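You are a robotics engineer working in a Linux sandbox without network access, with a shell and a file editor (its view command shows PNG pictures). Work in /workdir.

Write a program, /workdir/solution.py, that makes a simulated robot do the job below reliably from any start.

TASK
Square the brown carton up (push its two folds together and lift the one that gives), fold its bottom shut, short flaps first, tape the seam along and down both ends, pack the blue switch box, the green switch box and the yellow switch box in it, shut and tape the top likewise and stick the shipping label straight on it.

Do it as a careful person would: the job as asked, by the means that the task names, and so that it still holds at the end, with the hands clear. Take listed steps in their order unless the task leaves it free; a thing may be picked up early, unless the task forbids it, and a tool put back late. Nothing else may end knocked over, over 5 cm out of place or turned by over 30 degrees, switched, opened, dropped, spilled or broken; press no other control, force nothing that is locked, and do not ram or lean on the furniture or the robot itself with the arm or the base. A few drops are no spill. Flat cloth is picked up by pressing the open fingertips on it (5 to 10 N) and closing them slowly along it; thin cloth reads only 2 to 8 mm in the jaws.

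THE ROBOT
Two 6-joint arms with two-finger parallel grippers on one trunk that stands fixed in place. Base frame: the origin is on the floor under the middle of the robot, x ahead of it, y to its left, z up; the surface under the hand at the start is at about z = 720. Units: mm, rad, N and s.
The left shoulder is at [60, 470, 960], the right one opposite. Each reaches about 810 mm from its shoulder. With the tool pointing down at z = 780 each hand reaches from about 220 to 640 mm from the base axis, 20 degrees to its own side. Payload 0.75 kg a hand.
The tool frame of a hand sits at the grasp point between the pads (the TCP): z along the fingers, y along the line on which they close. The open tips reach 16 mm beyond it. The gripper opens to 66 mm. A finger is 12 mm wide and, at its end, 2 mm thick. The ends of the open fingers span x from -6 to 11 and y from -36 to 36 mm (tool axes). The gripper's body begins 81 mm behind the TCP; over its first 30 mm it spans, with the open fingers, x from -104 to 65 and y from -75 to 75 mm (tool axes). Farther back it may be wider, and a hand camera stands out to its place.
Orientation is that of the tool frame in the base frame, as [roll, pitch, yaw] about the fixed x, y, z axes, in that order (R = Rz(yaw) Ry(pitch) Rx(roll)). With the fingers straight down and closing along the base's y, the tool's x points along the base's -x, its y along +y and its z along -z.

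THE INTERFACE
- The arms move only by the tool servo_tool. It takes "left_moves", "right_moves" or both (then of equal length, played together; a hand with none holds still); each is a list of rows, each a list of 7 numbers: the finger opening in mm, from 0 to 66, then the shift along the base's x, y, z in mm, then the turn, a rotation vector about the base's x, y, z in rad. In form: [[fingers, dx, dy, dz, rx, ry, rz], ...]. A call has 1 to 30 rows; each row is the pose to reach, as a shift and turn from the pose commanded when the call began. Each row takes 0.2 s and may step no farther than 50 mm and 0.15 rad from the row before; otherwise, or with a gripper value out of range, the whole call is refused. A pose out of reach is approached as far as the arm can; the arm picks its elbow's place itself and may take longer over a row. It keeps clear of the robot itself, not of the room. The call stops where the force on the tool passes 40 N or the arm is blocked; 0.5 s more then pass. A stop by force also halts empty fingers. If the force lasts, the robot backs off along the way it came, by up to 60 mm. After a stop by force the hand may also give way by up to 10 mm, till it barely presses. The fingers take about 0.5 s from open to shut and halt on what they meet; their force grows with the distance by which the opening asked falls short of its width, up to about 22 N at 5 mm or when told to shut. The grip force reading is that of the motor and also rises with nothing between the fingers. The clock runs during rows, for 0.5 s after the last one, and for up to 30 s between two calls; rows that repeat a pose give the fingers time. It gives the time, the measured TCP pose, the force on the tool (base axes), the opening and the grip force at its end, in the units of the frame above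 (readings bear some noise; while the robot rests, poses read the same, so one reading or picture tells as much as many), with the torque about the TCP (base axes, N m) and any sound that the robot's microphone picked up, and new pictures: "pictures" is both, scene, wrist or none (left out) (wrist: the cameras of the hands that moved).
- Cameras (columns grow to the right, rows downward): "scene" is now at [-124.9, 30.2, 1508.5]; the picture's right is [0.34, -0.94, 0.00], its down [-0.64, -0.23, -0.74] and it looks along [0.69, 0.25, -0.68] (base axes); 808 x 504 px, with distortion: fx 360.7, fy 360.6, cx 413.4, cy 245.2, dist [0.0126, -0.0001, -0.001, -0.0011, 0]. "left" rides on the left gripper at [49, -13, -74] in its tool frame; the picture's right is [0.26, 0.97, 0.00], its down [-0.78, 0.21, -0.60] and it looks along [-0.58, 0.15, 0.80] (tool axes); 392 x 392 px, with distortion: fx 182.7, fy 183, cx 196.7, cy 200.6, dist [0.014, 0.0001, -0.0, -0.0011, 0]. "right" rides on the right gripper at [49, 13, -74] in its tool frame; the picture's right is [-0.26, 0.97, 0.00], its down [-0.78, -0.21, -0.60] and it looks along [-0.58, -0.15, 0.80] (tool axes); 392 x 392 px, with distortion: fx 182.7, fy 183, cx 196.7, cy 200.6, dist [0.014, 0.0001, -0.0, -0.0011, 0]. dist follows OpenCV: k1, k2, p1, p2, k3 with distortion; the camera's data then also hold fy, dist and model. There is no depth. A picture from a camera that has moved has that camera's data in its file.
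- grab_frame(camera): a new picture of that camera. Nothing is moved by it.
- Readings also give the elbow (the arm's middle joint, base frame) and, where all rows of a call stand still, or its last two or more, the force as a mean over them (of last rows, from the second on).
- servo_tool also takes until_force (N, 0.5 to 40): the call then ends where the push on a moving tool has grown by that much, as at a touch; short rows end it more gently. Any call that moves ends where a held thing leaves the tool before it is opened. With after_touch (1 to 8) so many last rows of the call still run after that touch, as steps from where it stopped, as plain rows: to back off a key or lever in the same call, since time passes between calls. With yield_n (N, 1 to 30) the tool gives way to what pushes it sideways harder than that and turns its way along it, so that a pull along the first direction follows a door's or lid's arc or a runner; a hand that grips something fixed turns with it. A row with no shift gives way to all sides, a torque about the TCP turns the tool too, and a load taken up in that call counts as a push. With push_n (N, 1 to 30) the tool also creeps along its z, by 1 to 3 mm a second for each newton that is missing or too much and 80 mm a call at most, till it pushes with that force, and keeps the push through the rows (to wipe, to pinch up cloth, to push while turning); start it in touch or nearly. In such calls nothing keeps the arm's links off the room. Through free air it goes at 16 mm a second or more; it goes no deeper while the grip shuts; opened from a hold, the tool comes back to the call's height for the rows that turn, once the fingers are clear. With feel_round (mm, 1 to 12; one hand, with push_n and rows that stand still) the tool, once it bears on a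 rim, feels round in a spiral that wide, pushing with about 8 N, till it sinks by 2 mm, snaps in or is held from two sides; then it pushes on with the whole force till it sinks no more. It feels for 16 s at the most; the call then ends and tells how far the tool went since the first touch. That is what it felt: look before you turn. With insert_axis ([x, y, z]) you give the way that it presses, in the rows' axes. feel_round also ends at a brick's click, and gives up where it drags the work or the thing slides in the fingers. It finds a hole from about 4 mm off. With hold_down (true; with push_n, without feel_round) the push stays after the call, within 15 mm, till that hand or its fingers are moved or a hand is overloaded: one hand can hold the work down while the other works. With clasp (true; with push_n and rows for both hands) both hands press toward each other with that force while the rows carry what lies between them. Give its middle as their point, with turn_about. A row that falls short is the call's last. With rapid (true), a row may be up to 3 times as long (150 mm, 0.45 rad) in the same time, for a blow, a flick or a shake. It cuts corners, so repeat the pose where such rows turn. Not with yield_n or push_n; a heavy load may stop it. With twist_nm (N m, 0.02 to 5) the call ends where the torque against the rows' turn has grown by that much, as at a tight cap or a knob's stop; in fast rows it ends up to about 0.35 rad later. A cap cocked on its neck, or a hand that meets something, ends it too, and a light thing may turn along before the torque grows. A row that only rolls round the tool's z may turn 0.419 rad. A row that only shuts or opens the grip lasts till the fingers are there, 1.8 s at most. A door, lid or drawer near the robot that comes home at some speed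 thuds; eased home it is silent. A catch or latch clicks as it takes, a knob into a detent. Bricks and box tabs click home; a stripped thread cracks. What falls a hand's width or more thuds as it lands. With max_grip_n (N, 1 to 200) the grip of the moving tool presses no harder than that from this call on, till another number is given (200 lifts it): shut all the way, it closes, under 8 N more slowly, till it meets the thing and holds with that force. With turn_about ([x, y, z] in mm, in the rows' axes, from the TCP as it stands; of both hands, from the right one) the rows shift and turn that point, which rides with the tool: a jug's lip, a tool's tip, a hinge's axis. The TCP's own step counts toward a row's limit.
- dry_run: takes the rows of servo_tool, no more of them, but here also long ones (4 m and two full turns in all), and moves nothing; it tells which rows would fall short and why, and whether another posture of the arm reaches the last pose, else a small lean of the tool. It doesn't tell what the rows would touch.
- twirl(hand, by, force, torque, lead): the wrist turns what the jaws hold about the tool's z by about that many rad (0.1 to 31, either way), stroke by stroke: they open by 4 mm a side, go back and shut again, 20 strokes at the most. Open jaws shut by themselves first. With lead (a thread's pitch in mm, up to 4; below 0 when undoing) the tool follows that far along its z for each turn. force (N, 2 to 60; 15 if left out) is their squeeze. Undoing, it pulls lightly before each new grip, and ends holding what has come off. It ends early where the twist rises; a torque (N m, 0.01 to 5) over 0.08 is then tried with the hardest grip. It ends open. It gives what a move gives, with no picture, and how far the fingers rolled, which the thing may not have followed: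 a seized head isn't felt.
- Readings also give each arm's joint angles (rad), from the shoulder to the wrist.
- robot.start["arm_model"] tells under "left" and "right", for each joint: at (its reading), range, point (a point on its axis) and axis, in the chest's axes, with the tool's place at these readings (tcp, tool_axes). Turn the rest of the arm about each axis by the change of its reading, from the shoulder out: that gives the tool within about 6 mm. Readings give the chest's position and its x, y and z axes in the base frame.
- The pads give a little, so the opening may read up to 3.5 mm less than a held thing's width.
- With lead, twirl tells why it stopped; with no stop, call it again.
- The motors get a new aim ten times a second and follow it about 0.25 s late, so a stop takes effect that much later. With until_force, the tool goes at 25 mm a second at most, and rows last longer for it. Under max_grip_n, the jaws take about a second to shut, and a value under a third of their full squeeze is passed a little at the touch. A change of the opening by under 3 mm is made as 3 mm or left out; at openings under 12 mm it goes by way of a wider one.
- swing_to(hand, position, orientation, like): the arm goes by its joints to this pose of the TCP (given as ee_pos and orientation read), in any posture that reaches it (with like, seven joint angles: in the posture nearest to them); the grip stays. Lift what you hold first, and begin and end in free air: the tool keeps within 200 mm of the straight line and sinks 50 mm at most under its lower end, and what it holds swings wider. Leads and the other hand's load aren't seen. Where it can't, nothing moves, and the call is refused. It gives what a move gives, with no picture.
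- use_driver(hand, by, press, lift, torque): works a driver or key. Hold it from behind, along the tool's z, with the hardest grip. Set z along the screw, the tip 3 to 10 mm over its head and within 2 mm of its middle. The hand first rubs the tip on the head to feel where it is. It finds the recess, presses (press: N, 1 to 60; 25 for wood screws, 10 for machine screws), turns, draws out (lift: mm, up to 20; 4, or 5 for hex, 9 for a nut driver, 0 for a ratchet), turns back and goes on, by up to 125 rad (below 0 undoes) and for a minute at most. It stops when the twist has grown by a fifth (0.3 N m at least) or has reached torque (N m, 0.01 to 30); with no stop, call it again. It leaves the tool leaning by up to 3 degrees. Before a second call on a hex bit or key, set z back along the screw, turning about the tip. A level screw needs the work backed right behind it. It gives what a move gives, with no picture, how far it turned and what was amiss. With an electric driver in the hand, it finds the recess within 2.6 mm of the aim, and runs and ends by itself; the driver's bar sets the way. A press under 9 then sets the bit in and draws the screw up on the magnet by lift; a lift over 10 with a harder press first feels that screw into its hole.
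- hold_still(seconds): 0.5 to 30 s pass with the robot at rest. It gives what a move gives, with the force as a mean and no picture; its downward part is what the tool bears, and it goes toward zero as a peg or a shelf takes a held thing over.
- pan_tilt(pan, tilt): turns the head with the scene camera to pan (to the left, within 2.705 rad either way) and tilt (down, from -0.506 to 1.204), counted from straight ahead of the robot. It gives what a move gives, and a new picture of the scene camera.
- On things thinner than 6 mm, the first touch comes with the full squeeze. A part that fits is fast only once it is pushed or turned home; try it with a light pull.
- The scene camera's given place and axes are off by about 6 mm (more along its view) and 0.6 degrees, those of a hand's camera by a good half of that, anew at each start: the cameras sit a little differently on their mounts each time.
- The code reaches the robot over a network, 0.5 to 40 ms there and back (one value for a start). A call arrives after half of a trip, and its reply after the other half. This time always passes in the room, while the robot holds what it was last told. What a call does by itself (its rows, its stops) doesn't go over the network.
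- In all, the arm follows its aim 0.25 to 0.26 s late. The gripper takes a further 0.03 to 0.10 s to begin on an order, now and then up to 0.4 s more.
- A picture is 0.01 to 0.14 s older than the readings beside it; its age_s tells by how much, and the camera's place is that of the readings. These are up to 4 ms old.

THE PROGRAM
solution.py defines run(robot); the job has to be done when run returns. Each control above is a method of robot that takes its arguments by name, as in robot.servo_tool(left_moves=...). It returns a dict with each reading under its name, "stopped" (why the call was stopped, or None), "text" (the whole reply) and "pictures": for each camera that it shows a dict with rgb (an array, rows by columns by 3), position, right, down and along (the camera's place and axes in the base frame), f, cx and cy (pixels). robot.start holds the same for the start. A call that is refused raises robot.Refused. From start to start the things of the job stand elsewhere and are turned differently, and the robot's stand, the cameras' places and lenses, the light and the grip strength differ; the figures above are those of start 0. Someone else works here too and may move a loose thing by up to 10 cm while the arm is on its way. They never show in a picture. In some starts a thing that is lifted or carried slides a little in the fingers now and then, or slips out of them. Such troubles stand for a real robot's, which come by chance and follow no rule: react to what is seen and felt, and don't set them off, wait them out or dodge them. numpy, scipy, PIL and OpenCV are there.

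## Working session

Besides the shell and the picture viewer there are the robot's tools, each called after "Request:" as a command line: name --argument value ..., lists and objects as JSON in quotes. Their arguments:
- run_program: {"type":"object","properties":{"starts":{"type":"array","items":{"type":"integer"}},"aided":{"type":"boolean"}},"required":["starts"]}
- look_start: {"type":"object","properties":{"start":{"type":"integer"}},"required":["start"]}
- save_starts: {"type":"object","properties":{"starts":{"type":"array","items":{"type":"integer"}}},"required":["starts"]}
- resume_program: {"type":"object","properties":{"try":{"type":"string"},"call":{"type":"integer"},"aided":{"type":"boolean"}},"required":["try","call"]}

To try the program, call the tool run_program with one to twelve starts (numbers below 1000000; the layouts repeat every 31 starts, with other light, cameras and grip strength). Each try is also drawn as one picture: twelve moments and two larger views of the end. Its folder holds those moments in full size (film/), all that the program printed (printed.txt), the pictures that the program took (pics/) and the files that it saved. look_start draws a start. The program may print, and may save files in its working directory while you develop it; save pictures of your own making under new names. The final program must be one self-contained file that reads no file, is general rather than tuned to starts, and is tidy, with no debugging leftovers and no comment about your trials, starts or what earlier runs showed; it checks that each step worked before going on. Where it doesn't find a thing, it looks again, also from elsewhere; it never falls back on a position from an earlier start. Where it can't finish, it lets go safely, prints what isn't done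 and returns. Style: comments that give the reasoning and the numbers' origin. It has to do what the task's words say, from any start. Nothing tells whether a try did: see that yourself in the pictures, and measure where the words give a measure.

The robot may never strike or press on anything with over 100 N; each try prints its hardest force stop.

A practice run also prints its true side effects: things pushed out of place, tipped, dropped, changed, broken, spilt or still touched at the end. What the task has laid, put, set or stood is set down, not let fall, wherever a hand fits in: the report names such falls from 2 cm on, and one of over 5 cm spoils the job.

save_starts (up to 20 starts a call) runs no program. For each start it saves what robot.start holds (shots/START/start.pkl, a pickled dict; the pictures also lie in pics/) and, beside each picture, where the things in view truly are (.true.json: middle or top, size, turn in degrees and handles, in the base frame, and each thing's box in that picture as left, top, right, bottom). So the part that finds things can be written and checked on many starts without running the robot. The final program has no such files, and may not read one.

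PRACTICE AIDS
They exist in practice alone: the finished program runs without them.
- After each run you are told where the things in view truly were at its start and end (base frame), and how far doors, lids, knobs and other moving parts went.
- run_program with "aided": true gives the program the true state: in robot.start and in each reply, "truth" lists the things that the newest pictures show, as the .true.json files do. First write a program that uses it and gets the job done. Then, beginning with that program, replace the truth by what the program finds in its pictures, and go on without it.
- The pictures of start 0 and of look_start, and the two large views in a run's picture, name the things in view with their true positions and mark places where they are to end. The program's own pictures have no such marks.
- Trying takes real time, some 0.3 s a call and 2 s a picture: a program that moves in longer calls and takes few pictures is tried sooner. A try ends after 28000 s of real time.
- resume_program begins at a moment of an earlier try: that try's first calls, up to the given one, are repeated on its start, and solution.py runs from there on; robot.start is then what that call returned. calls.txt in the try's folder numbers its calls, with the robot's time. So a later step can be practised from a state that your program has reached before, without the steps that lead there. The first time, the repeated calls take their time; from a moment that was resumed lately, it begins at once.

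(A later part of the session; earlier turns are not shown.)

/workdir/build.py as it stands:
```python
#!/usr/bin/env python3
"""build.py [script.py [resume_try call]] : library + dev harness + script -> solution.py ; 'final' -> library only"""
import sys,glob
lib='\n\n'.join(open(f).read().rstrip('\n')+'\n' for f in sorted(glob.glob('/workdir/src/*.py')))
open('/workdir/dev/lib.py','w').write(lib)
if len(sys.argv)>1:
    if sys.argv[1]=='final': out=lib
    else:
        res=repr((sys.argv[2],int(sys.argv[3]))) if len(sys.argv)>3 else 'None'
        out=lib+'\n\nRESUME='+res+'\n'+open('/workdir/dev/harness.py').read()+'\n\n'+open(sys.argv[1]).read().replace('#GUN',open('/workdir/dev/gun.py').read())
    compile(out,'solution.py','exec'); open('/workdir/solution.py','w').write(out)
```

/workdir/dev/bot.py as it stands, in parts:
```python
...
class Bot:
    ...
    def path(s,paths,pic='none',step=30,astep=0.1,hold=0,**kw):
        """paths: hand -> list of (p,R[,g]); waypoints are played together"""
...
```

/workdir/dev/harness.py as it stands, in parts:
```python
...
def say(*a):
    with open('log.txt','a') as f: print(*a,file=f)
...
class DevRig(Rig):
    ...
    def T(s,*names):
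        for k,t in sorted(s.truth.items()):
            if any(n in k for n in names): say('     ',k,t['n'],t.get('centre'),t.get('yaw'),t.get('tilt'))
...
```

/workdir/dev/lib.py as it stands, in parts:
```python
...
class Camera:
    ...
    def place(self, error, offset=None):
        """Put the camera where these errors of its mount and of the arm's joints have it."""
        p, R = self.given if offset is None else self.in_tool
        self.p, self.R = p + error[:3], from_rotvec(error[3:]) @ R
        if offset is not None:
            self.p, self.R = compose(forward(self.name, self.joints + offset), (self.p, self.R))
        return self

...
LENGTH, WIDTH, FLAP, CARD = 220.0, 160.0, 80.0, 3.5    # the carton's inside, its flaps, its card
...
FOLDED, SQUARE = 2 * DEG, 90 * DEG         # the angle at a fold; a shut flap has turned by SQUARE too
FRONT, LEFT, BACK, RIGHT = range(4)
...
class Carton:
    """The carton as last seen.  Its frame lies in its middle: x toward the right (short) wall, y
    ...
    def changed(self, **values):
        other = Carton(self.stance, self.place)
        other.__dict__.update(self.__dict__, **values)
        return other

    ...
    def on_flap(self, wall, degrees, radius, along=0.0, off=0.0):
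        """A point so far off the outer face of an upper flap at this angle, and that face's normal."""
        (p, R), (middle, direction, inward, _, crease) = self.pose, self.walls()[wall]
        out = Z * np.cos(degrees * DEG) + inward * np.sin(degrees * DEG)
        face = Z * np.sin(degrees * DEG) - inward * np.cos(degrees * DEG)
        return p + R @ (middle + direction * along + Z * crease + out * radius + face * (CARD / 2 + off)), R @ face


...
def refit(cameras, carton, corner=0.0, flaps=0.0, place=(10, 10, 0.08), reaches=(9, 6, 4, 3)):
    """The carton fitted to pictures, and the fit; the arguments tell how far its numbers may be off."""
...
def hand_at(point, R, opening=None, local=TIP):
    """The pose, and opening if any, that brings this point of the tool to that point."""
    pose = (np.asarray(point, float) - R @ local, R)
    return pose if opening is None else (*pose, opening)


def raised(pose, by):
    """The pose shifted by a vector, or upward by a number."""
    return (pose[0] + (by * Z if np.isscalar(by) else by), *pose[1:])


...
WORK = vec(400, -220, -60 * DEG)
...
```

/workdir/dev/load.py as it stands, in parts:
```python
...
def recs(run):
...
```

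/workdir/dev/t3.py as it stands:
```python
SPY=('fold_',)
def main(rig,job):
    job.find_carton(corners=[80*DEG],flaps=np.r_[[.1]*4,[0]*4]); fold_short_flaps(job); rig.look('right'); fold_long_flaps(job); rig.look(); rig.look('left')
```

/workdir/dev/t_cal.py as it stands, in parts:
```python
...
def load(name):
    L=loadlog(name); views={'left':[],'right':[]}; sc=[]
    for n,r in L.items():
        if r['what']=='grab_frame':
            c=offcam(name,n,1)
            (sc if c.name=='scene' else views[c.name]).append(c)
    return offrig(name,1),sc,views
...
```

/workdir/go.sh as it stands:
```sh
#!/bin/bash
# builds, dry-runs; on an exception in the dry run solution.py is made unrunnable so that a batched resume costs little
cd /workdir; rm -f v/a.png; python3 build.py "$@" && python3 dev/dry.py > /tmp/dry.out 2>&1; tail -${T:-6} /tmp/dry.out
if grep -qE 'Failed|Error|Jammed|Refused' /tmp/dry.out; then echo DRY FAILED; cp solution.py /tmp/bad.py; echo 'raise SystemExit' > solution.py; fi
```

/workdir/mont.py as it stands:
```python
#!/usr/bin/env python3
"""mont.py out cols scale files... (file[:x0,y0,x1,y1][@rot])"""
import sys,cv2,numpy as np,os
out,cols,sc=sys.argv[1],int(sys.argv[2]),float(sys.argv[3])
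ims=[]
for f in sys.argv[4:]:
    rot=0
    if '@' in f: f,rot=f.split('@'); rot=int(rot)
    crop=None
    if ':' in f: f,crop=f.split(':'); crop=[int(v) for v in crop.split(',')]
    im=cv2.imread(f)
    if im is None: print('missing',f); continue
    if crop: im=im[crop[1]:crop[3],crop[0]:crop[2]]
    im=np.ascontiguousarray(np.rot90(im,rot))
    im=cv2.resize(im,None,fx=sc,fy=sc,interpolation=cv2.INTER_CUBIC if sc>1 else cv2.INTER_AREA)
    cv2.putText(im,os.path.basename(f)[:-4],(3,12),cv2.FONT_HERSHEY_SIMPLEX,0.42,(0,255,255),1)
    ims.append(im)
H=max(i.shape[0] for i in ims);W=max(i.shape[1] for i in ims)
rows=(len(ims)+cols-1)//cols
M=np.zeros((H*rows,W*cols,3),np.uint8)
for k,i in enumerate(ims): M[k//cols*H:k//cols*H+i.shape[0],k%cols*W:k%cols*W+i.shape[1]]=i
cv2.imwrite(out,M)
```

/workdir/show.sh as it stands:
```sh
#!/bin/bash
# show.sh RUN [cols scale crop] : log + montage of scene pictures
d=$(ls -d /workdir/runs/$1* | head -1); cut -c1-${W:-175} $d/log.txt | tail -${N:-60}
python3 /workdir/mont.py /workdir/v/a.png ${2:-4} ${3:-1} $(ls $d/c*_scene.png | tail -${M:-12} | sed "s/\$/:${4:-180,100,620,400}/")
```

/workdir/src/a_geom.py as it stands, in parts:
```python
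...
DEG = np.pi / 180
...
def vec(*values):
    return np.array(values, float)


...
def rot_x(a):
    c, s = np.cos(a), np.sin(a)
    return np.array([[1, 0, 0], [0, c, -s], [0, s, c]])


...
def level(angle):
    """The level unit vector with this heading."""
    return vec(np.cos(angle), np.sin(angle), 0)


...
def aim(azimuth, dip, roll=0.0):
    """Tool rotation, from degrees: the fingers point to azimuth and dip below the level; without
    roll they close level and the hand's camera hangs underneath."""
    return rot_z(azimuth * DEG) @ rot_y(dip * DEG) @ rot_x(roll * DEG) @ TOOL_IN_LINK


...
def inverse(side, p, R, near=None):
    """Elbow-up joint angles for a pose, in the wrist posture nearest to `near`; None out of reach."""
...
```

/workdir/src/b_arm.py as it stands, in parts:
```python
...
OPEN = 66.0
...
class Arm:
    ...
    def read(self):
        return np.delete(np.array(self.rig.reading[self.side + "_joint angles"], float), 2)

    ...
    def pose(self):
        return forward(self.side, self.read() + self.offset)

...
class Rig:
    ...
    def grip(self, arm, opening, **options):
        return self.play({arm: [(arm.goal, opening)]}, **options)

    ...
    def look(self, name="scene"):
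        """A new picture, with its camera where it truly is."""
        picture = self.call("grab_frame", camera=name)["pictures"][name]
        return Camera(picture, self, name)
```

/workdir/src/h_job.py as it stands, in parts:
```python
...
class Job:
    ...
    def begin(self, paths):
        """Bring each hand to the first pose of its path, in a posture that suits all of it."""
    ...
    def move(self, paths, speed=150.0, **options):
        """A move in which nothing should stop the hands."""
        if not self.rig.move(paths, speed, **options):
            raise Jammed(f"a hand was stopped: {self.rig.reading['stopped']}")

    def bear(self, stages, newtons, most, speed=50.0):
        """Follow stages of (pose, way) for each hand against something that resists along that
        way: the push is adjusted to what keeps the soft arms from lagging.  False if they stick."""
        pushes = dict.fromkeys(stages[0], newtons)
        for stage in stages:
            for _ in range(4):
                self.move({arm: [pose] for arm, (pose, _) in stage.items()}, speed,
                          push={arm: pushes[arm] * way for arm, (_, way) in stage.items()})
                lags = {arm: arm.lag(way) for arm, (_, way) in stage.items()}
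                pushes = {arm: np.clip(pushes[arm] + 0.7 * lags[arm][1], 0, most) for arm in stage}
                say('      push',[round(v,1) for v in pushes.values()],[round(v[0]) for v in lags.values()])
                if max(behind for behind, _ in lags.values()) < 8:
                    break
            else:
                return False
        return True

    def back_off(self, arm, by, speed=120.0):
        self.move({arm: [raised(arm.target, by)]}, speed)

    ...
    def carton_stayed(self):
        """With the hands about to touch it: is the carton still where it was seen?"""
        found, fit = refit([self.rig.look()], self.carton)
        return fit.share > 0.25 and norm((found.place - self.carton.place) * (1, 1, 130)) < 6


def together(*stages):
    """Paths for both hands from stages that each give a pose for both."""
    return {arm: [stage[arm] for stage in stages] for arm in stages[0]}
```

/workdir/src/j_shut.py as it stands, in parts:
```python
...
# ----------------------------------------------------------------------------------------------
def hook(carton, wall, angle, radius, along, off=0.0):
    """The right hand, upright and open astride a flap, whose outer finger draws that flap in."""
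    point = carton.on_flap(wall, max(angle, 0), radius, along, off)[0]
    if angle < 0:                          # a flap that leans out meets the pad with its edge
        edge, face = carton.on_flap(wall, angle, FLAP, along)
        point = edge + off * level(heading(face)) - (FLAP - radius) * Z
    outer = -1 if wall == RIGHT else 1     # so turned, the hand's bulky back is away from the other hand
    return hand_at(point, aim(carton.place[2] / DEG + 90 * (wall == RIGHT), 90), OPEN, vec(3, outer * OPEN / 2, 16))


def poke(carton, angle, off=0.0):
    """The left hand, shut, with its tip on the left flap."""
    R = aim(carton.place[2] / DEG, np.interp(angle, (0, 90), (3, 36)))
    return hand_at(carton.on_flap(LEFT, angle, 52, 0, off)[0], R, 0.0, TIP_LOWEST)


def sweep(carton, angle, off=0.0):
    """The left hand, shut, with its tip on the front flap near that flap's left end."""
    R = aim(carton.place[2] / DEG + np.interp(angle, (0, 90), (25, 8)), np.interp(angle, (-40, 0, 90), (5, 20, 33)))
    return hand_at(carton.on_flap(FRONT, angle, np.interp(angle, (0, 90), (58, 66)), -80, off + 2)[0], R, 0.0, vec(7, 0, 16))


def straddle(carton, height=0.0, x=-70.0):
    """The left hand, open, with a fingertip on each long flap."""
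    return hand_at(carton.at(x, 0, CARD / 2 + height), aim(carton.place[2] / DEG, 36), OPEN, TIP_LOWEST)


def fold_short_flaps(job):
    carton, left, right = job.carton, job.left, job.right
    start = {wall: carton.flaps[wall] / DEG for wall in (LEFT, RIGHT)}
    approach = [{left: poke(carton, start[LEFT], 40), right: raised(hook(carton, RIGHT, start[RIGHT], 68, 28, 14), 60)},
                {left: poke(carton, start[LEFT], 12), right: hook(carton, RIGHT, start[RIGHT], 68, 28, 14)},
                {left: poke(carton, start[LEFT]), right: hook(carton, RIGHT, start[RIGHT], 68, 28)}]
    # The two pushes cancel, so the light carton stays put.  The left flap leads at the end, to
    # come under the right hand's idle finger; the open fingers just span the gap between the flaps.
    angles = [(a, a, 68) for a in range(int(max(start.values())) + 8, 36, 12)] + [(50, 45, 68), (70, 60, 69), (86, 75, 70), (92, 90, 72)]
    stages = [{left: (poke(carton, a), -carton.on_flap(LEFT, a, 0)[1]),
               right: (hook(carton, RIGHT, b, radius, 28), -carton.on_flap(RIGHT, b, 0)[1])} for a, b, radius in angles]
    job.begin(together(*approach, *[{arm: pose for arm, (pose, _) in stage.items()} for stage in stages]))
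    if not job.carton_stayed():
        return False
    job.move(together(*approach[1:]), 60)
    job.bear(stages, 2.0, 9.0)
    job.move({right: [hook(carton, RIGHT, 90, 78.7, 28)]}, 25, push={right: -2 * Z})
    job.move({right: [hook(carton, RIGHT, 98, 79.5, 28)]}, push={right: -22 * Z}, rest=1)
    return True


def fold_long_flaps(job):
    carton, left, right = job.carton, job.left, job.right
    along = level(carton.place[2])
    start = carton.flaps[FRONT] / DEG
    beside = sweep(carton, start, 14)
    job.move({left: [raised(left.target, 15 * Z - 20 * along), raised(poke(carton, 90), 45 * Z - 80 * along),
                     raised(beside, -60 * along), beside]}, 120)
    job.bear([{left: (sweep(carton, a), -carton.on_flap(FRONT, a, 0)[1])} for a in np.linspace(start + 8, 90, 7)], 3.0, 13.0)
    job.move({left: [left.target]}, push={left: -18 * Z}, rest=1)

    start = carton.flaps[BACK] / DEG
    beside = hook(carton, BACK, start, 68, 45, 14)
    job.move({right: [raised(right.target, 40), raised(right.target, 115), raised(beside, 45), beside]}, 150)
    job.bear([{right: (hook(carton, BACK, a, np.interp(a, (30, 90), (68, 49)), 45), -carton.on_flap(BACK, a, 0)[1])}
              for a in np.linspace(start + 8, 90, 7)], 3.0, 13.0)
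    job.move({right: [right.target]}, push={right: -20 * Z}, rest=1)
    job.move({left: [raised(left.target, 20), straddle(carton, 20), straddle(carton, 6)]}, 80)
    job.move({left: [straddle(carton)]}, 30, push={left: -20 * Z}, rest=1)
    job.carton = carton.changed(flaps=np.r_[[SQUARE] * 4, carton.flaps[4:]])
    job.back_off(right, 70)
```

View /workdir/v/a.png

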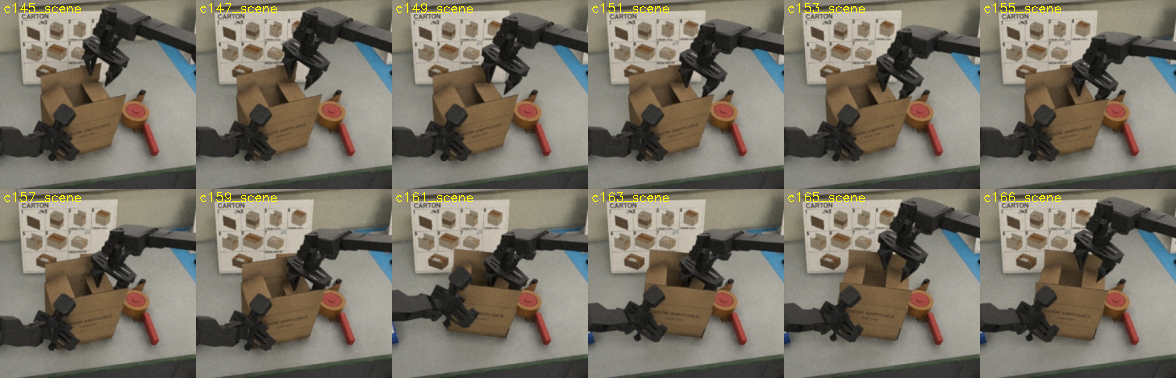

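```bash
cd /workdir; python3 - <<'E'
s=open('src/h_job.py').read()
a=s.index('    def bear('); b=s.index('    def back_off(self')
s=s[:a]+s[b:]
open('src/h_job.py','w').write(s)
s=open('src/j_shut.py').read()
a=s.index('def sweep('); b=s.index('def straddle')
s=s[:a]+'''def nip(carton, angle, opening, depth=36.0):
    """The left hand astride the front flap's left edge, turned with that flap."""
    point = carton.on_flap(FRONT, angle, 32 + 0.6 * (36 - depth), depth + 3 - LENGTH / 2, -CARD / 2)[0]
    return hand_at(point, carton.pose[1] @ rot_x(-angle * DEG) @ aim(0, 32), opening)


'''+s[b:]
a=s.index('def fold_short_flaps')
s=s[:a]+'''def fold_short_flaps(job):
    carton, left, right = job.carton, job.left, job.right
    start = {wall: carton.flaps[wall] / DEG for wall in (LEFT, RIGHT)}
    approach = [{left: poke(carton, start[LEFT], 40), right: raised(hook(carton, RIGHT, start[RIGHT], 68, 28, 14), 60)},
                {left: poke(carton, start[LEFT], 12), right: hook(carton, RIGHT, start[RIGHT], 68, 28, 14)},
                {left: poke(carton, start[LEFT]), right: hook(carton, RIGHT, start[RIGHT], 68, 28)}]
    # The two pushes cancel, so the light carton stays put.  The left flap leads at the end, to
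    # come under the right hand's idle finger; the open fingers just span the gap between the flaps.
    angles = [(a, a, 68) for a in range(int(max(start.values())) + 14, 40, 14)] + [(50, 45, 68), (70, 60, 69), (86, 75, 70), (92, 90, 72)]
    stages = [{left: poke(carton, a), right: hook(carton, RIGHT, b, radius, 28)} for a, b, radius in angles]
    job.begin(together(*approach, *stages))
    if not job.carton_stayed():
        return False
    job.move(together(*approach[1:]), 60)
    for stage, (a, b, radius) in zip(stages, angles):
        job.move(together(stage), 50, push={left: -4.3 * carton.on_flap(LEFT, a, 0)[1], right: -4.3 * carton.on_flap(RIGHT, b, 0)[1]})
    job.move({right: [hook(carton, RIGHT, 90, 78.7, 28), raised(hook(carton, RIGHT, 90, 78.7, 28), -11)]}, 25, push={right: -5 * Z}, rest=1)
    job.carton = carton.changed(corner=SQUARE, flaps=carton.flaps * (1, 0, 1, 0, 1, 1, 1, 1) + SQUARE * vec(0, 1, 0, 1, 0, 0, 0, 0))
    return True


def fold_long_flaps(job):
    left, right = job.left, job.right
    carton, fit = refit([job.rig.look()], job.carton)
    say('refit',carton.place/(1,1,DEG),fit.share)
    along, inward = carton.pose[1].T[:2]
    start = carton.flaps[FRONT] / DEG
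    job.move({left: [raised(left.target, 15 * Z - 20 * along), raised(poke(carton, 90), 45 * Z - 80 * along),
                     nip(carton, start, 36, -25), nip(carton, start, 36)]}, 120)
    job.rig.grip(left, 0, rest=2)
    for a, newtons in ((20, 3), (40, 5), (60, 8)):
        job.move({left: [nip(carton, a, 0)]}, 60, push={left: -newtons * Z})

    start = carton.flaps[BACK] / DEG
    beside = hook(carton, BACK, start, 70, -30, 14)
    job.move({right: [raised(right.target, 40), raised(right.target, 125), raised(beside, 45), beside, hook(carton, BACK, start, 70, -30)]}, 150)
    for a in np.linspace(start, 46, 4)[1:]:
        push = -6.5 * carton.on_flap(BACK, a, 0)[1]
        job.move({right: [hook(carton, BACK, a, 70, -30)], left: [left.target]}, 50,
                 push={right: push, left: -0.7 * (push @ inward) * inward - 8 * Z})
    astride = hook(carton, BACK, 90, 48.7, -30)
    job.move({right: [raised(astride, 28)], left: [left.target]}, 50, push={right: -9 * Z, left: -4 * Z})
    job.move({left: [nip(carton, 60, 14)]}, rest=1)
    job.move({left: [nip(carton, 60, 14, -25)]}, 80)
    job.move({right: [astride]}, 40, push={right: -24 * Z}, rest=1)
    job.move({left: [straddle(carton, 25, -100), straddle(carton, 6)]}, 120)
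    job.move({left: [straddle(carton)]}, 30, push={left: -22 * Z}, rest=1)
    job.carton = carton.changed(flaps=np.r_[[SQUARE] * 4, carton.flaps[4:]])
    job.back_off(right, 70)
'''
s=s.replace('x=-70.0','x=-80.0')
open('src/j_shut.py','w').write(s)
E
T=3 ./go.sh dev/t3.py 056_start1 90
```

```text
", line 226, in solve
sol.Failed: the left hand cannot reach [ 308. -193.  942.]
calls 116 sim 154 real 1 cpu 2
DRY FAILED
```

```bash
cd /workdir; cat > /tmp/a.py <<'E'
import sys; sys.path.insert(0,'/workdir/dev')
from load import *
np.set_printoptions(precision=2)
for name,st in (('inv','inverted'),('up','upright')):
  c=Carton(st,WORK)
  print(name)
  for lab,ps in (('poke',[poke(c,0,40),poke(c,0),poke(c,45),poke(c,92),raised(poke(c,90),45*Z-80*level(WORK[2]))]),('nip',[nip(c,0,0,-25)]+[nip(c,a,0) for a in (0,20,40,60)]+[nip(c,60,0,-25)]),('str',[straddle(c,25,-100),straddle(c)])):
    for p in ps: print(lab,inverse('left',*p[:2]))
E
python3 /tmp/a.py
```

```text
inv
poke [ 1.17  0.52  1.88 -2.96  0.79  3.02]
poke [ 1.16  0.61  1.7  -2.96  0.7   3.01]
poke [ 1.15  0.66  1.42 -2.6   0.19  2.64]
poke [ 1.14  0.8   1.1  -0.25  0.32  0.29]
poke [ 1.16  0.46  1.53 -0.41  0.23  0.46]
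nip [ 1.33  0.49  1.46 -0.88  0.31  1.01]
nip [ 1.3   0.74  1.14 -0.69  0.34  0.8 ]
nip [1.2  0.71 1.22 0.29 0.16 0.1 ]
nip [ 1.12  0.73  1.28  1.58  0.28 -0.93]
nip [ 1.05  0.8   1.3   1.99  0.52 -1.07]
nip [ 0.99  0.59  1.63  2.08  0.62 -1.22]
str [ 1.15  0.61  1.33 -0.31  0.27  0.36]
str [ 1.14  0.71  1.23 -0.3   0.27  0.35]
up
poke [ 1.17  0.72  1.86 -2.99  0.96  3.06]
poke [ 1.16  0.8   1.68 -2.99  0.86  3.05]
poke [ 1.15  0.81  1.43 -2.85  0.34  2.9 ]
poke [ 1.14  0.92  1.13 -0.48  0.16  0.53]
poke [ 1.16  0.59  1.6  -1.48  0.09  1.54]
nip [ 1.33  0.61  1.53 -1.56  0.24  1.71]
nip [ 1.3   0.86  1.2  -1.17  0.23  1.3 ]
nip [ 1.2   0.84  1.26  1.83  0.05 -1.45]
nip [ 1.12  0.88  1.29  2.08  0.33 -1.45]
nip [ 1.05  0.96  1.28  2.19  0.59 -1.3 ]
nip [ 0.99  0.76  1.63  2.26  0.72 -1.45]
str [ 1.15  0.74  1.39 -0.83  0.11  0.88]
str [ 1.14  0.84  1.27 -0.74  0.12  0.8 ]
```

```bash
cd /workdir; python3 - <<'E'
s=open('src/j_shut.py').read()
s=s.replace("R = aim(carton.place[2] / DEG, np.interp(angle, (0, 90), (3, 36)))","R = aim(carton.place[2] / DEG + SKEW, np.interp(angle, (0, 90), (3, 33)))")
s=s.replace("32 + 0.6 * (36 - depth)","46 + 0.18 * (36 - depth)").replace("@ aim(0, 32), opening","@ aim(0, 10), opening")
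s=s.replace("aim(carton.place[2] / DEG, 36), OPEN","aim(carton.place[2] / DEG + SKEW, 33), OPEN")
s=s.replace("def hook(","SKEW = 18      # degrees off the carton's length for the left hand, whose wrist would else be straight\n\n\ndef hook(")
s=s.replace("job.begin(together(*approach, *stages))","""paths = together(*approach, *stages)
    job.begin({left: paths[left] + [nip(carton, a, 0) for a in (0, 60)] + [straddle(carton)], right: paths[right]})""")
open('src/j_shut.py','w').write(s)
E
python3 build.py; sed -i "s/inverse('left',\*p\[:2\])/flipped(inverse('left',*p[:2]))/" /tmp/a.py; python3 /tmp/a.py; T=3 ./go.sh dev/t3.py 056_start1 90
```

```text
inv
poke [ 1.33  0.57  1.78  0.8  -0.89 -0.54]
poke [ 1.3   0.67  1.59  0.83 -0.82 -0.61]
poke [ 1.27  0.72  1.31  1.39 -0.52 -1.18]
poke [ 1.24  0.85  1.03  2.2  -0.53 -1.98]
poke [ 1.27  0.51  1.48  2.01 -0.49 -1.74]
nip [ 1.35  0.55  1.69  0.58 -0.56 -0.46]
nip [ 1.31  0.73  1.38  0.65 -0.44 -0.55]
nip [ 1.26  0.72  1.42  0.36 -0.43  0.05]
nip [ 1.2   0.74  1.45  0.1  -0.49  0.63]
nip [ 1.17  0.78  1.46 -0.06 -0.59  1.1 ]
nip [ 1.16  0.62  1.78 -0.06 -0.74  1.09]
str [ 1.25  0.66  1.28  2.11 -0.51 -1.86]
str [ 1.25  0.76  1.17  2.11 -0.5  -1.87]
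up
poke [ 1.33  0.77  1.75  0.72 -1.02 -0.39]
poke [ 1.3   0.85  1.56  0.74 -0.93 -0.47]
poke [ 1.27  0.87  1.32  1.14 -0.57 -0.89]
poke [ 1.24  0.98  1.06  1.94 -0.45 -1.69]
poke [ 1.27  0.64  1.55  1.64 -0.45 -1.33]
nip [ 1.35  0.73  1.69  0.46 -0.71 -0.31]
nip [ 1.31  0.9   1.37  0.5  -0.57 -0.39]
nip [ 1.26  0.89  1.41  0.27 -0.57  0.15]
nip [ 1.2   0.91  1.42  0.08 -0.63  0.65]
nip [ 1.17  0.96  1.41 -0.05 -0.72  1.09]
nip [ 1.16  0.82  1.73 -0.05 -0.9   1.08]
str [ 1.25  0.78  1.33  1.78 -0.44 -1.5 ]
str [ 1.25  0.89  1.2   1.81 -0.44 -1.54]
refit [ 409.  -226.8  -57.3] 0.4552238805970149
calls 146 sim 154 real 1 cpu 2
```

Request:
resume_program --try "056_start1" --call 90 --aided true

```text
start 1: the program ran to its end; ended at 200 s after 50 calls; force stops 1, the hardest at 41 N; side effects: ship carton back bottom is still touched; ship carton front bottom is still touched; picture: runs/059_start1/film.png
truly, at the start (base frame, mm): blue switch box middle [446.0, 123.0, 743.0], turned 10.0 degrees; brown carton inside top [331.0, -77.0, 803.0], turned -87.0 degrees; green switch box middle [434.0, 207.0, 743.0], turned 2.0 degrees; yellow switch box middle [428.0, 296.0, 743.0], turned 9.0 degrees; shipping label middle [609.0, 221.0, 795.0], turned -105.0 degrees; brown carton left wall middle [373.0, -44.0, 728.0], turned to 2.0 degrees (shut 90.0, open 0.0); brown carton left bottom flap middle [286.0, -49.0, 728.0], turned to 0.0 degrees (shut 90.0, open 0.0); brown carton front bottom flap middle [284.0, -80.0, 722.0], turned to 0.0 degrees (shut 90.0, open 0.0); brown carton left top flap middle [461.0, -39.0, 728.0], turned to 0.0 degrees (shut 90.0, open 0.0); brown carton front top flap middle [466.0, -69.0, 722.0], turned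 to 0.0 degrees (shut 90.0, open 0.0); brown carton back wall middle [385.0, -234.0, 731.0], turned to 178.0 degrees (shut 90.0, open 0.0); brown carton back bottom flap middle [293.0, -239.0, 731.0], turned to 0.0 degrees (shut 90.0, open 0.0); brown carton back top flap middle [476.0, -229.0, 731.0], turned to 0.0 degrees (shut 90.0, open 0.0); label feeder middle [634.0, 214.0, 757.0], turned -105.0 degrees
truly, at the end (base frame, mm): brown carton middle [331.0, -262.0, 851.0], turned -58.0 degrees; blue switch box middle [446.0, 123.0, 743.0], turned 10.0 degrees; brown carton inside top [400.0, -218.0, 896.0], turned -58.0 degrees; green switch box middle [434.0, 207.0, 743.0], turned 2.0 degrees; yellow switch box middle [428.0, 296.0, 743.0], turned 9.0 degrees; shipping label middle [609.0, 221.0, 795.0], turned -105.0 degrees; brown carton front bottom flap middle [365.0, -240.0, 903.0], turned to 89.1 degrees (shut 90.0, open 0.0); brown carton left bottom flap middle [362.0, -159.0, 898.0], turned to 89.7 degrees (shut 90.0, open 0.0); brown carton back bottom flap middle [436.0, -198.0, 903.0], turned to 88.8 degrees (shut 90.0, open 0.0); brown carton left wall middle [341.0, -124.0, 851.0], turned to 89.1 degrees (shut 90.0, open 0.0); brown carton right bottom flap middle [439.0, -279.0, 898.0], turned to 89.7 degrees (shut 90.0, open 0.0); brown carton back wall middle [471.0, -176.0, 851.0], turned to 90.9 degrees (shut 90.0, open 0.0); brown carton left top flap middle [341.0, -124.0, 764.0], turned to 0.0 degrees (shut 90.0, open 0.0); brown carton front top flap middle [329.0, -263.0, 760.0], turned to -3.1 degrees (shut 90.0, open 0.0); brown carton right top flap middle [460.0, -314.0, 764.0], turned to -0.0 degrees (shut 90.0, open 0.0); red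 tape gun middle [449.0, -437.0, 749.0], turned -5.0 degrees
truly, parts that move: brown carton left wall turns from 90 (shut) to 0 (open) degrees: 2 at the start, 2 to 89.7 on the way, 89.1 at the end; brown carton left bottom flap turns from 90 (shut) to 0 (open) degrees: 0 at the start, 0 to 98.8 on the way, 89.7 at the end; brown carton front bottom flap turns from 90 (shut) to 0 (open) degrees: 0 at the start, -1.1 to 89.1 on the way, 89.1 at the end; brown carton left top flap turns from 90 (shut) to 0 (open) degrees: 0 at the start, 0 to 0 on the way, 0 at the end; brown carton front top flap turns from 90 (shut) to 0 (open) degrees: 0 at the start, -3.1 to 1.2 on the way, -3.1 at the end; brown carton back wall turns from 90 (shut) to 0 (open) degrees: 178 at the start, 90.3 to 178 on the way, 90.9 at the end; brown carton back bottom flap turns from 90 (shut) to 0 (open) degrees: 0 at the start, -6.2 to 88.8 on the way, 88.8 at the end; brown carton back top flap turns from 90 (shut) to 0 (open) degrees: 0 at the start, 0 to 5 on the way, 5 at the end
```

```bash
cd /workdir; N=44 W=150 M=18 ./show.sh 059 6 0.7 340,60,620,330
```

```text
   T#104 89 b 0 51 -6 45 t ? 0 1 -0 @ 394 -222 851 y-59 t90
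#105 ld_short_flaps L 365 -166 917 e 1 1 -5 a1 F -2 5 5 w0 | R 441 -224 931 e 1 -2 -3 a0 F 2 -2 4 w66 |  
   T#106 88 b 0 76 -6 60 t 1 0 1 ? @ 394 -222 851 y-58 t90
#107 ld_short_flaps L 362 -172 904 e -4 -1 -4 a1 F -3 7 6 w0 | R 438 -218 915 e 1 -4 -3 a1 F 0 -2 4 w66 |  
   T#108 89 b 0 91 -6 76 t 1 0 2 ? @ 396 -222 851 y-58 t90
#109 ld_short_flaps L 359 -173 899 e -6 -1 -4 a1 F -2 6 6 w0 | R 437 -216 897 e 1 -6 -3 a1 F 1 -2 4 w66 |  
   T#110 89 b 0 97 -6 92 t 0 0 2 ? @ 396 -222 851 y-58 t90
#111 ld_short_flaps R 434 -207 884 e 1 -4 -5 a1 F -0 -1 5 w66 |  
   T#112 89 b 0 98 -6 102 t ? 0 2 -0 @ 396 -222 851 y-58 t90
   T#113 89 b 0 98 -6 102 t ? 0 2 -0 @ 396 -222 851 y-58 t90
   T#114 89 b 0 98 -6 102 t ? 0 2 -0 @ 396 -222 851 y-58 t90
refit [ 403.1 -222.2  -57.8] 0.640926640926641
#115 old_long_flaps L 295 -204 946 e 0 2 -2 a0 F -1 4 1 w36 |  
   T#116 89 b 0 98 -6 102 t ? 0 2 -0 @ 396 -222 851 y-58 t90
#117 old_long_flaps L 292 -206 946 e -2 0 -2 a1 F -3 5 2 w2 |  
   T#118 89 b -1 98 -6 102 t ? 0 2 -0 @ 396 -222 851 y-58 t90
#119 old_long_flaps L 302 -199 945 e -7 -2 -0 a3 F 1 -5 1 w2 |  
   T#120 89 b 16 98 -6 103 t ? 0 2 -0 @ 396 -221 851 y-58 t90
#121 old_long_flaps L 316 -193 937 e -5 -3 -0 a1 F -0 1 9 w2 |  
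   T#122 90 b 38 98 -6 103 t 0 0 2 ? @ 396 -222 851 y-58 t90
#123 old_long_flaps L 325 -186 923 e -4 -1 -2 a1 F 1 -6 11 w2 |  
   T#124 90 b 61 99 -6 103 t 0 0 2 ? @ 396 -222 852 y-58 t90
#125 old_long_flaps R 436 -167 971 e -0 -0 -1 a0 F 4 3 1 w66 |  
   T#126 90 b 62 88 -6 88 t 0 0 2 ? @ 396 -221 852 y-58 t90
#127 old_long_flaps L 327 -184 922 e -3 0 -3 a2 F -1 -9 12 w2 | R 416 -178 969 e -2 -0 -2 a1 F 7 5 1 w66 |  
   T#128 89 b 63 88 13 88 t -0 0 2 ? @ 397 -221 852 y-58 t90
#129 old_long_flaps L 326 -185 922 e -3 0 -3 a2 F -1 -7 12 w2 | R 400 -188 963 e -1 0 -2 a0 F 7 5 4 w66 |  
   T#130 89 b 63 88 29 88 t -0 0 2 ? @ 396 -221 852 y-58 t90
#131 old_long_flaps L 326 -185 922 e -4 -0 -3 a2 F -1 -6 12 w2 | R 386 -198 949 e -1 -0 -3 a0 F 6 5 4 w66 |  
   T#132 89 b 63 88 47 88 t -0 0 2 ? @ 396 -222 852 y-58 t90
#133 old_long_flaps L 328 -184 922 e -2 0 -3 a2 F -2 4 8 w2 | R 386 -198 928 e -1 -1 -4 a1 F 0 -0 12 w66 |  
   T#134 89 b 63 88 65 89 t -1 0 3 ? @ 398 -220 851 y-58 t90
#135 old_long_flaps L 325 -186 925 e -4 -1 -0 a1 F -4 6 8 w13 |  
   T#136 89 b 63 88 66 89 t -1 0 3 ? @ 398 -220 851 y-58 t90
#137 old_long_flaps L 306 -128 929 e 1 -0 -1 a0 F 2 -4 -2 w14 |  
   T#138 89 b 63 88 66 89 t -1 0 3 ? @ 398 -220 851 y-58 t90
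#139 old_long_flaps R 388 -197 904 e 0 0 0 a0 F -2 -1 7 w65 |  stopped in row 5 (right hand): the force on the tool passed its limit at 41 N (the read
   T#140 89 b 89 90 89 90 t -3 0 5 ? @ 401 -219 851 y-58 t90
", line 1355, in main
", line 1273, in fold_long_flaps
", line 1043, in move
<run_path>.Jammed: a hand was stopped: stopped in row 5 (right hand): the force on the tool passed its limit at 41 N (the readings are from after the 

calls 140 sim 200 real 128 cpu 4
```

View /workdir/v/a.png

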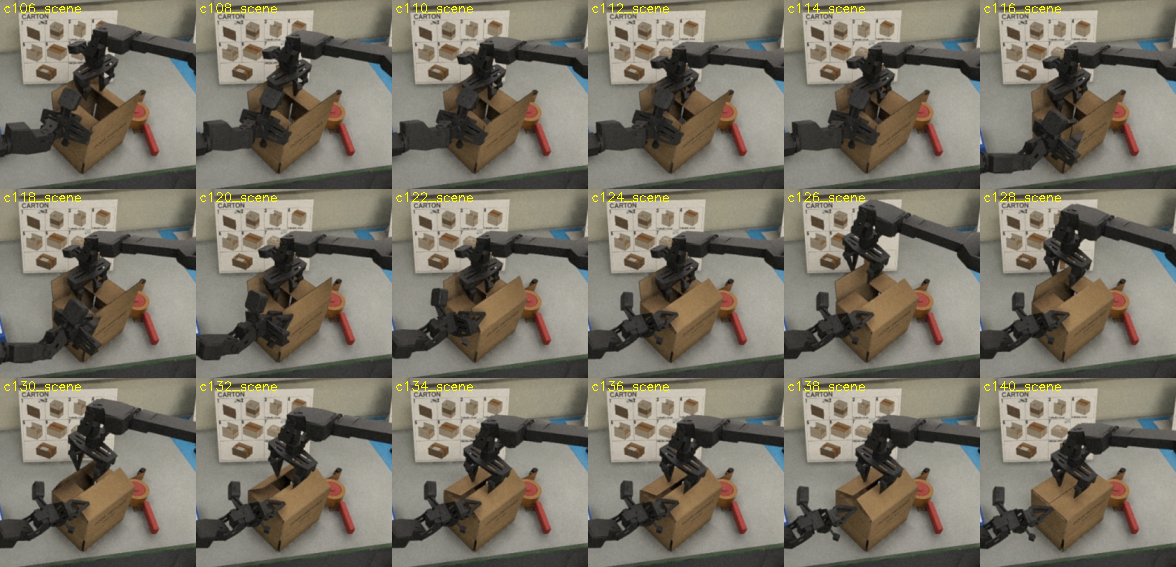

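```bash
cd /workdir; ls shots | wc -l; python3 - <<'E'
import json,glob
for s in range(31):
    o=''
    for f in glob.glob(f'shots/{s}/pics/*.true.json')+glob.glob(f'shots/{s}/*.true.json'):
        d=json.load(open(f)); d=d if isinstance(d,list) else d.get('things',d)
        for t in d:
            if 'gun' in t['name']: o=f"{t['centre'][:2]} y{t['yaw']} h{t['handles'][0][:2]}"
    print(s,o,end=' | ')
E
ls runs | tr '\n' ' '; cat dev/s17.py; cat start0/pics/000_scene.json | head -c 600
```

```text
31
0  | 1  | 2  | 3  | 4 [510.0, -472.0] y-9.0 h[415.0, -475.0] | 5 [476.0, -518.0] y13.0 h[389.0, -555.0] | 6  | 7 [536.0, -582.0] y-5.0 h[441.0, -590.0] | 8 [412.0, -538.0] y6.0 h[320.0, -565.0] | 9 [412.0, -538.0] y6.0 h[320.0, -565.0] | 10 [427.0, -484.0] y8.0 h[336.0, -514.0] | 11  | 12 [427.0, -507.0] y0.0 h[334.0, -524.0] | 13  | 14  | 15 [412.0, -488.0] y6.0 h[320.0, -515.0] | 16  | 17  | 18 [531.0, -566.0] y33.0 h[461.0, -631.0] | 19  | 20 [466.0, -419.0] y19.0 h[383.0, -466.0] | 21 [539.0, -451.0] y19.0 h[456.0, -499.0] | 22  | 23  | 24 [412.0, -588.0] y6.0 h[320.0, -615.0] | 25  | 26  | 27  | 28  | 29  | 30  | 002_start1 004_start15 005_start15 006_start1 006_start15 006_start26 007_start15 008_start15 008_start3 009_start1 009_start10 009_start26 010_start1 011_start1 012_start1 013_start1 014_start1 015_start1 016_start1 017_start1 018_start1 019_start1 020_start1 021_start1 022_start1 023_start1 024_start1 025_start1 026_start1 027_start1 028_start1 029_start1 030_start1 031_start1 032_start1 033_start1 034_start1 035_start1 036_start1 037_start1 038_start1 039_start1 040_start1 041_start1 042_start1 043_start1 044_start1 045_start1 046_start1 047_start1 048_start1 049_start11 049_start12 049_start16 049_start19 049_start2 049_start22 049_start23 049_start27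 049_start28 049_start29 049_start30 049_start7 050_start1 051_start1 052_start1 053_start1 054_start1 055_start1 056_start1 057_start1 058_start1 059_start1 #GUN
def main(rig):
    L,A=rig.arms; t=level(82.3*DEG); g=G(rig,vec(400,-236,903.75),t); P=g.P
    rig.move({A:[P(-10,12,0)]},60,push={A:-Z*3}); g.see()
    p,R=L.target
    rig.move({L:[(p+Z*30+t*10,R),(p+Z*100+t*160,R)]}); brief(rig); park(rig,L)
    rig.move({A:[P(60,12,-15),P(108,12,-30)]},60,push={A:-Z*3}); g.see(); brief(rig)
    rig.move({A:[P(120,11,-40),P(126,2,-55)]},40); g.see()
    rig.move({A:[P(125,-20,-58),P(125,-50,-58)]},40,push={A:-t*2}); g.see(); brief(rig)
    for phi in (-50,-44,-38,-32,-26):
        rig.move({A:[P(125+max(0,phi+42)*0.6,-50,phi)]},40,push={A:-t*2}); say('phi',phi); g.see()
        if any(k in rig.last for k in ('snap','snip','cut','tear')): break
    rig.move({A:[P(160,-40,-30),P(170,40,-20)]},60); g.see(); brief(rig)
    say(sorted(rig.truth))
{"position": [-124.9, 30.2, 1508.5], "right": [0.3448, -0.9387, 0.0], "down": [-0.6351, -0.2333, -0.7363], "along": [0.6911, 0.2539, -0.6767], "f": 360.7, "cx": 413.4, "cy": 245.2, "fy": 360.6, "dist": [0.0126, -0.0001, -0.001, -0.0011, 0], "model": "radial", "age_s": 0.043}
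```

```bash
cd /workdir; python3 - <<'E'
import sys; sys.path.insert(0,'dev')
from load import *
seen=set()
for run in ('041','042','043','044','045','046','047'):
    try: r=recs(run)
    except Exception as e: print(run,e); continue
    for n,v in r.items():
        if 'heard' in v['text']:
            ks=tuple(k for k in v if k not in ('n','what','where','reading','cams','text','truth') and not k.startswith(('left','right','chest','head')))
            l=[l for l in v['text'].split('\n') if 'heard' in l][0]
            print(run,n,l[:150], {k:v[k] for k in ks if 'sound' in k or 'heard' in k} )
E
grep -l "for phi in (-50,-44" runs/*/solution.py
```

```text
043 218 heard: rip {'heard': 'rip'}
043 220 heard: rip {'heard': 'rip'}
044 221 heard: rip {'heard': 'rip'}
044 226 heard: rip, rip, rip {'heard': 'rip, rip, rip'}
045 226 heard: rip, rip {'heard': 'rip, rip'}
045 240 heard: snap {'heard': 'snap'}
046 312 heard: rip {'heard': 'rip'}
046 315 heard: rip {'heard': 'rip'}
046 318 heard: snap, rip {'heard': 'snap, rip'}
046 320 heard: rip {'heard': 'rip'}
046 323 heard: snap {'heard': 'snap'}
runs/044_start1/solution.py
```

```bash
cd /workdir; cut -c1-150 runs/045_start1/log.txt | tail -32; ls runs/045_start1 runs/046_start1 | grep scene | tr '\n' ' '; python3 mont.py v/a.png 2 2.5 $(ls runs/045_start1/c*_scene.png | tail -1):360,130,600,320 $(ls runs/046_start1/c*_scene.png | tail -1):360,130,600,320
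```

```text
      gun [-4.9 -0.6  1.3] [ 0.8 -0.   0.8] roller [ 7.9 50.4  8.9] phi -50 M -0.02
#258 R 378 -86 1092 e 0 -2 3 a 2 -0 -0 F -0 1 -7 w22 |  
      gun [-4.1 -0.9  0.5] [1.1 0.  0.6] roller [22.6 51.1 32.1] phi -48 M -0.30
#260 R 369 -143 1064 e -1 0 2 a -1 -0 0 F 0 1 1 w22 |  
depth 4
      gun [-4.4 -0.9  1. ] [ 1.  -0.   0.7] roller [-42.   50.2   9.7] phi -50 M 0.09
#262 R 377 -96 1064 e 0 -2 2 a -0 -0 -0 F -0 -3 -1 w22 |  
      gun [-4.9 -0.8  1. ] [1.  0.1 0.7] roller [ 6.2 49.9  9. ] phi -50 M 0.01
#264 R 380 -84 1091 e 2 -0 2 a 2 -0 -0 F 1 0 -6 w22 |  
      gun [-3.3 -0.7  0.6] [ 1.2 -0.1  0.6] roller [24.8 49.7 32.3] phi -48 M -0.28
#266 R 370 -142 1064 e 0 1 3 a -1 -0 0 F -0 1 2 w22 |  
depth 6
      gun [-4.3 -0.7  1. ] [ 0.9 -0.1  0.6] roller [-41.5  49.8   9.9] phi -51 M 0.16
#268 R 377 -94 1062 e 0 -0 2 a -1 -0 -0 F -0 -3 0 w22 |  
      gun [-4.7 -1.   0.7] [ 1.1 -0.   0.6] roller [ 4.5 50.6  9.6] phi -51 M 0.25
#270 R 376 -85 1091 e -1 -1 2 a 2 -0 -0 F 0 1 -7 w22 |  
      gun [-3.3 -0.8  0.8] [ 1.  -0.3  0.5] roller [23.5 53.9 31.6] phi -48 M -0.30
#272 R 369 -140 1061 e -1 3 4 a -2 -1 1 F 1 1 3 w22 |  
depth 9
      gun [-3.9 -1.   0.7] [ 1.4 -0.1  0.3] roller [-42.9  49.5   9.7] phi -52 M 0.36
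#274 R 377 -96 1059 e 0 -2 2 a -2 -0 -0 F -1 -3 -0 w22 |  
      gun [-3.3 -0.8  0.9] [ 1.4 -0.2  0. ] roller [ 1.3 50.6 10.2] phi -52 M 0.32
#276 R 377 -86 1092 e -1 -2 3 a 2 -0 -0 F 0 1 -7 w22 |  
      gun [-4.6 -0.7  1.5] [ 1.2 -0.3  0.1] roller [20.  52.1 33. ] phi -48 M -0.27
#278 R 369 -142 1059 e -1 1 5 a -2 -1 1 F 0 1 4 w22 |  
depth 12
      gun [-4.7 -0.6  1.7] [ 1.4 -0.5 -0.3] roller [-47.8  49.6   9.9] phi -53 M 0.48
#280 R 378 -95 1058 e 1 -2 4 a -2 -0 -0 F -0 -4 1 w22 |  
      gun [-5.4 -1.4  1.2] [ 1.3 -0.4 -0.4] roller [-1.7 49.8  9.4] phi -53 M 0.41
#282 R 379 -86 1091 e 1 -2 2 a 2 -0 -0 F 0 1 -6 w22 |  
      gun [-3.4 -0.9  0.8] [ 1.5 -0.5 -0.4] roller [20.7 52.2 34. ] phi -49 M -0.27
real time 120 cpu 4
c284_scene.png c286_scene.png c324_scene.png 
```

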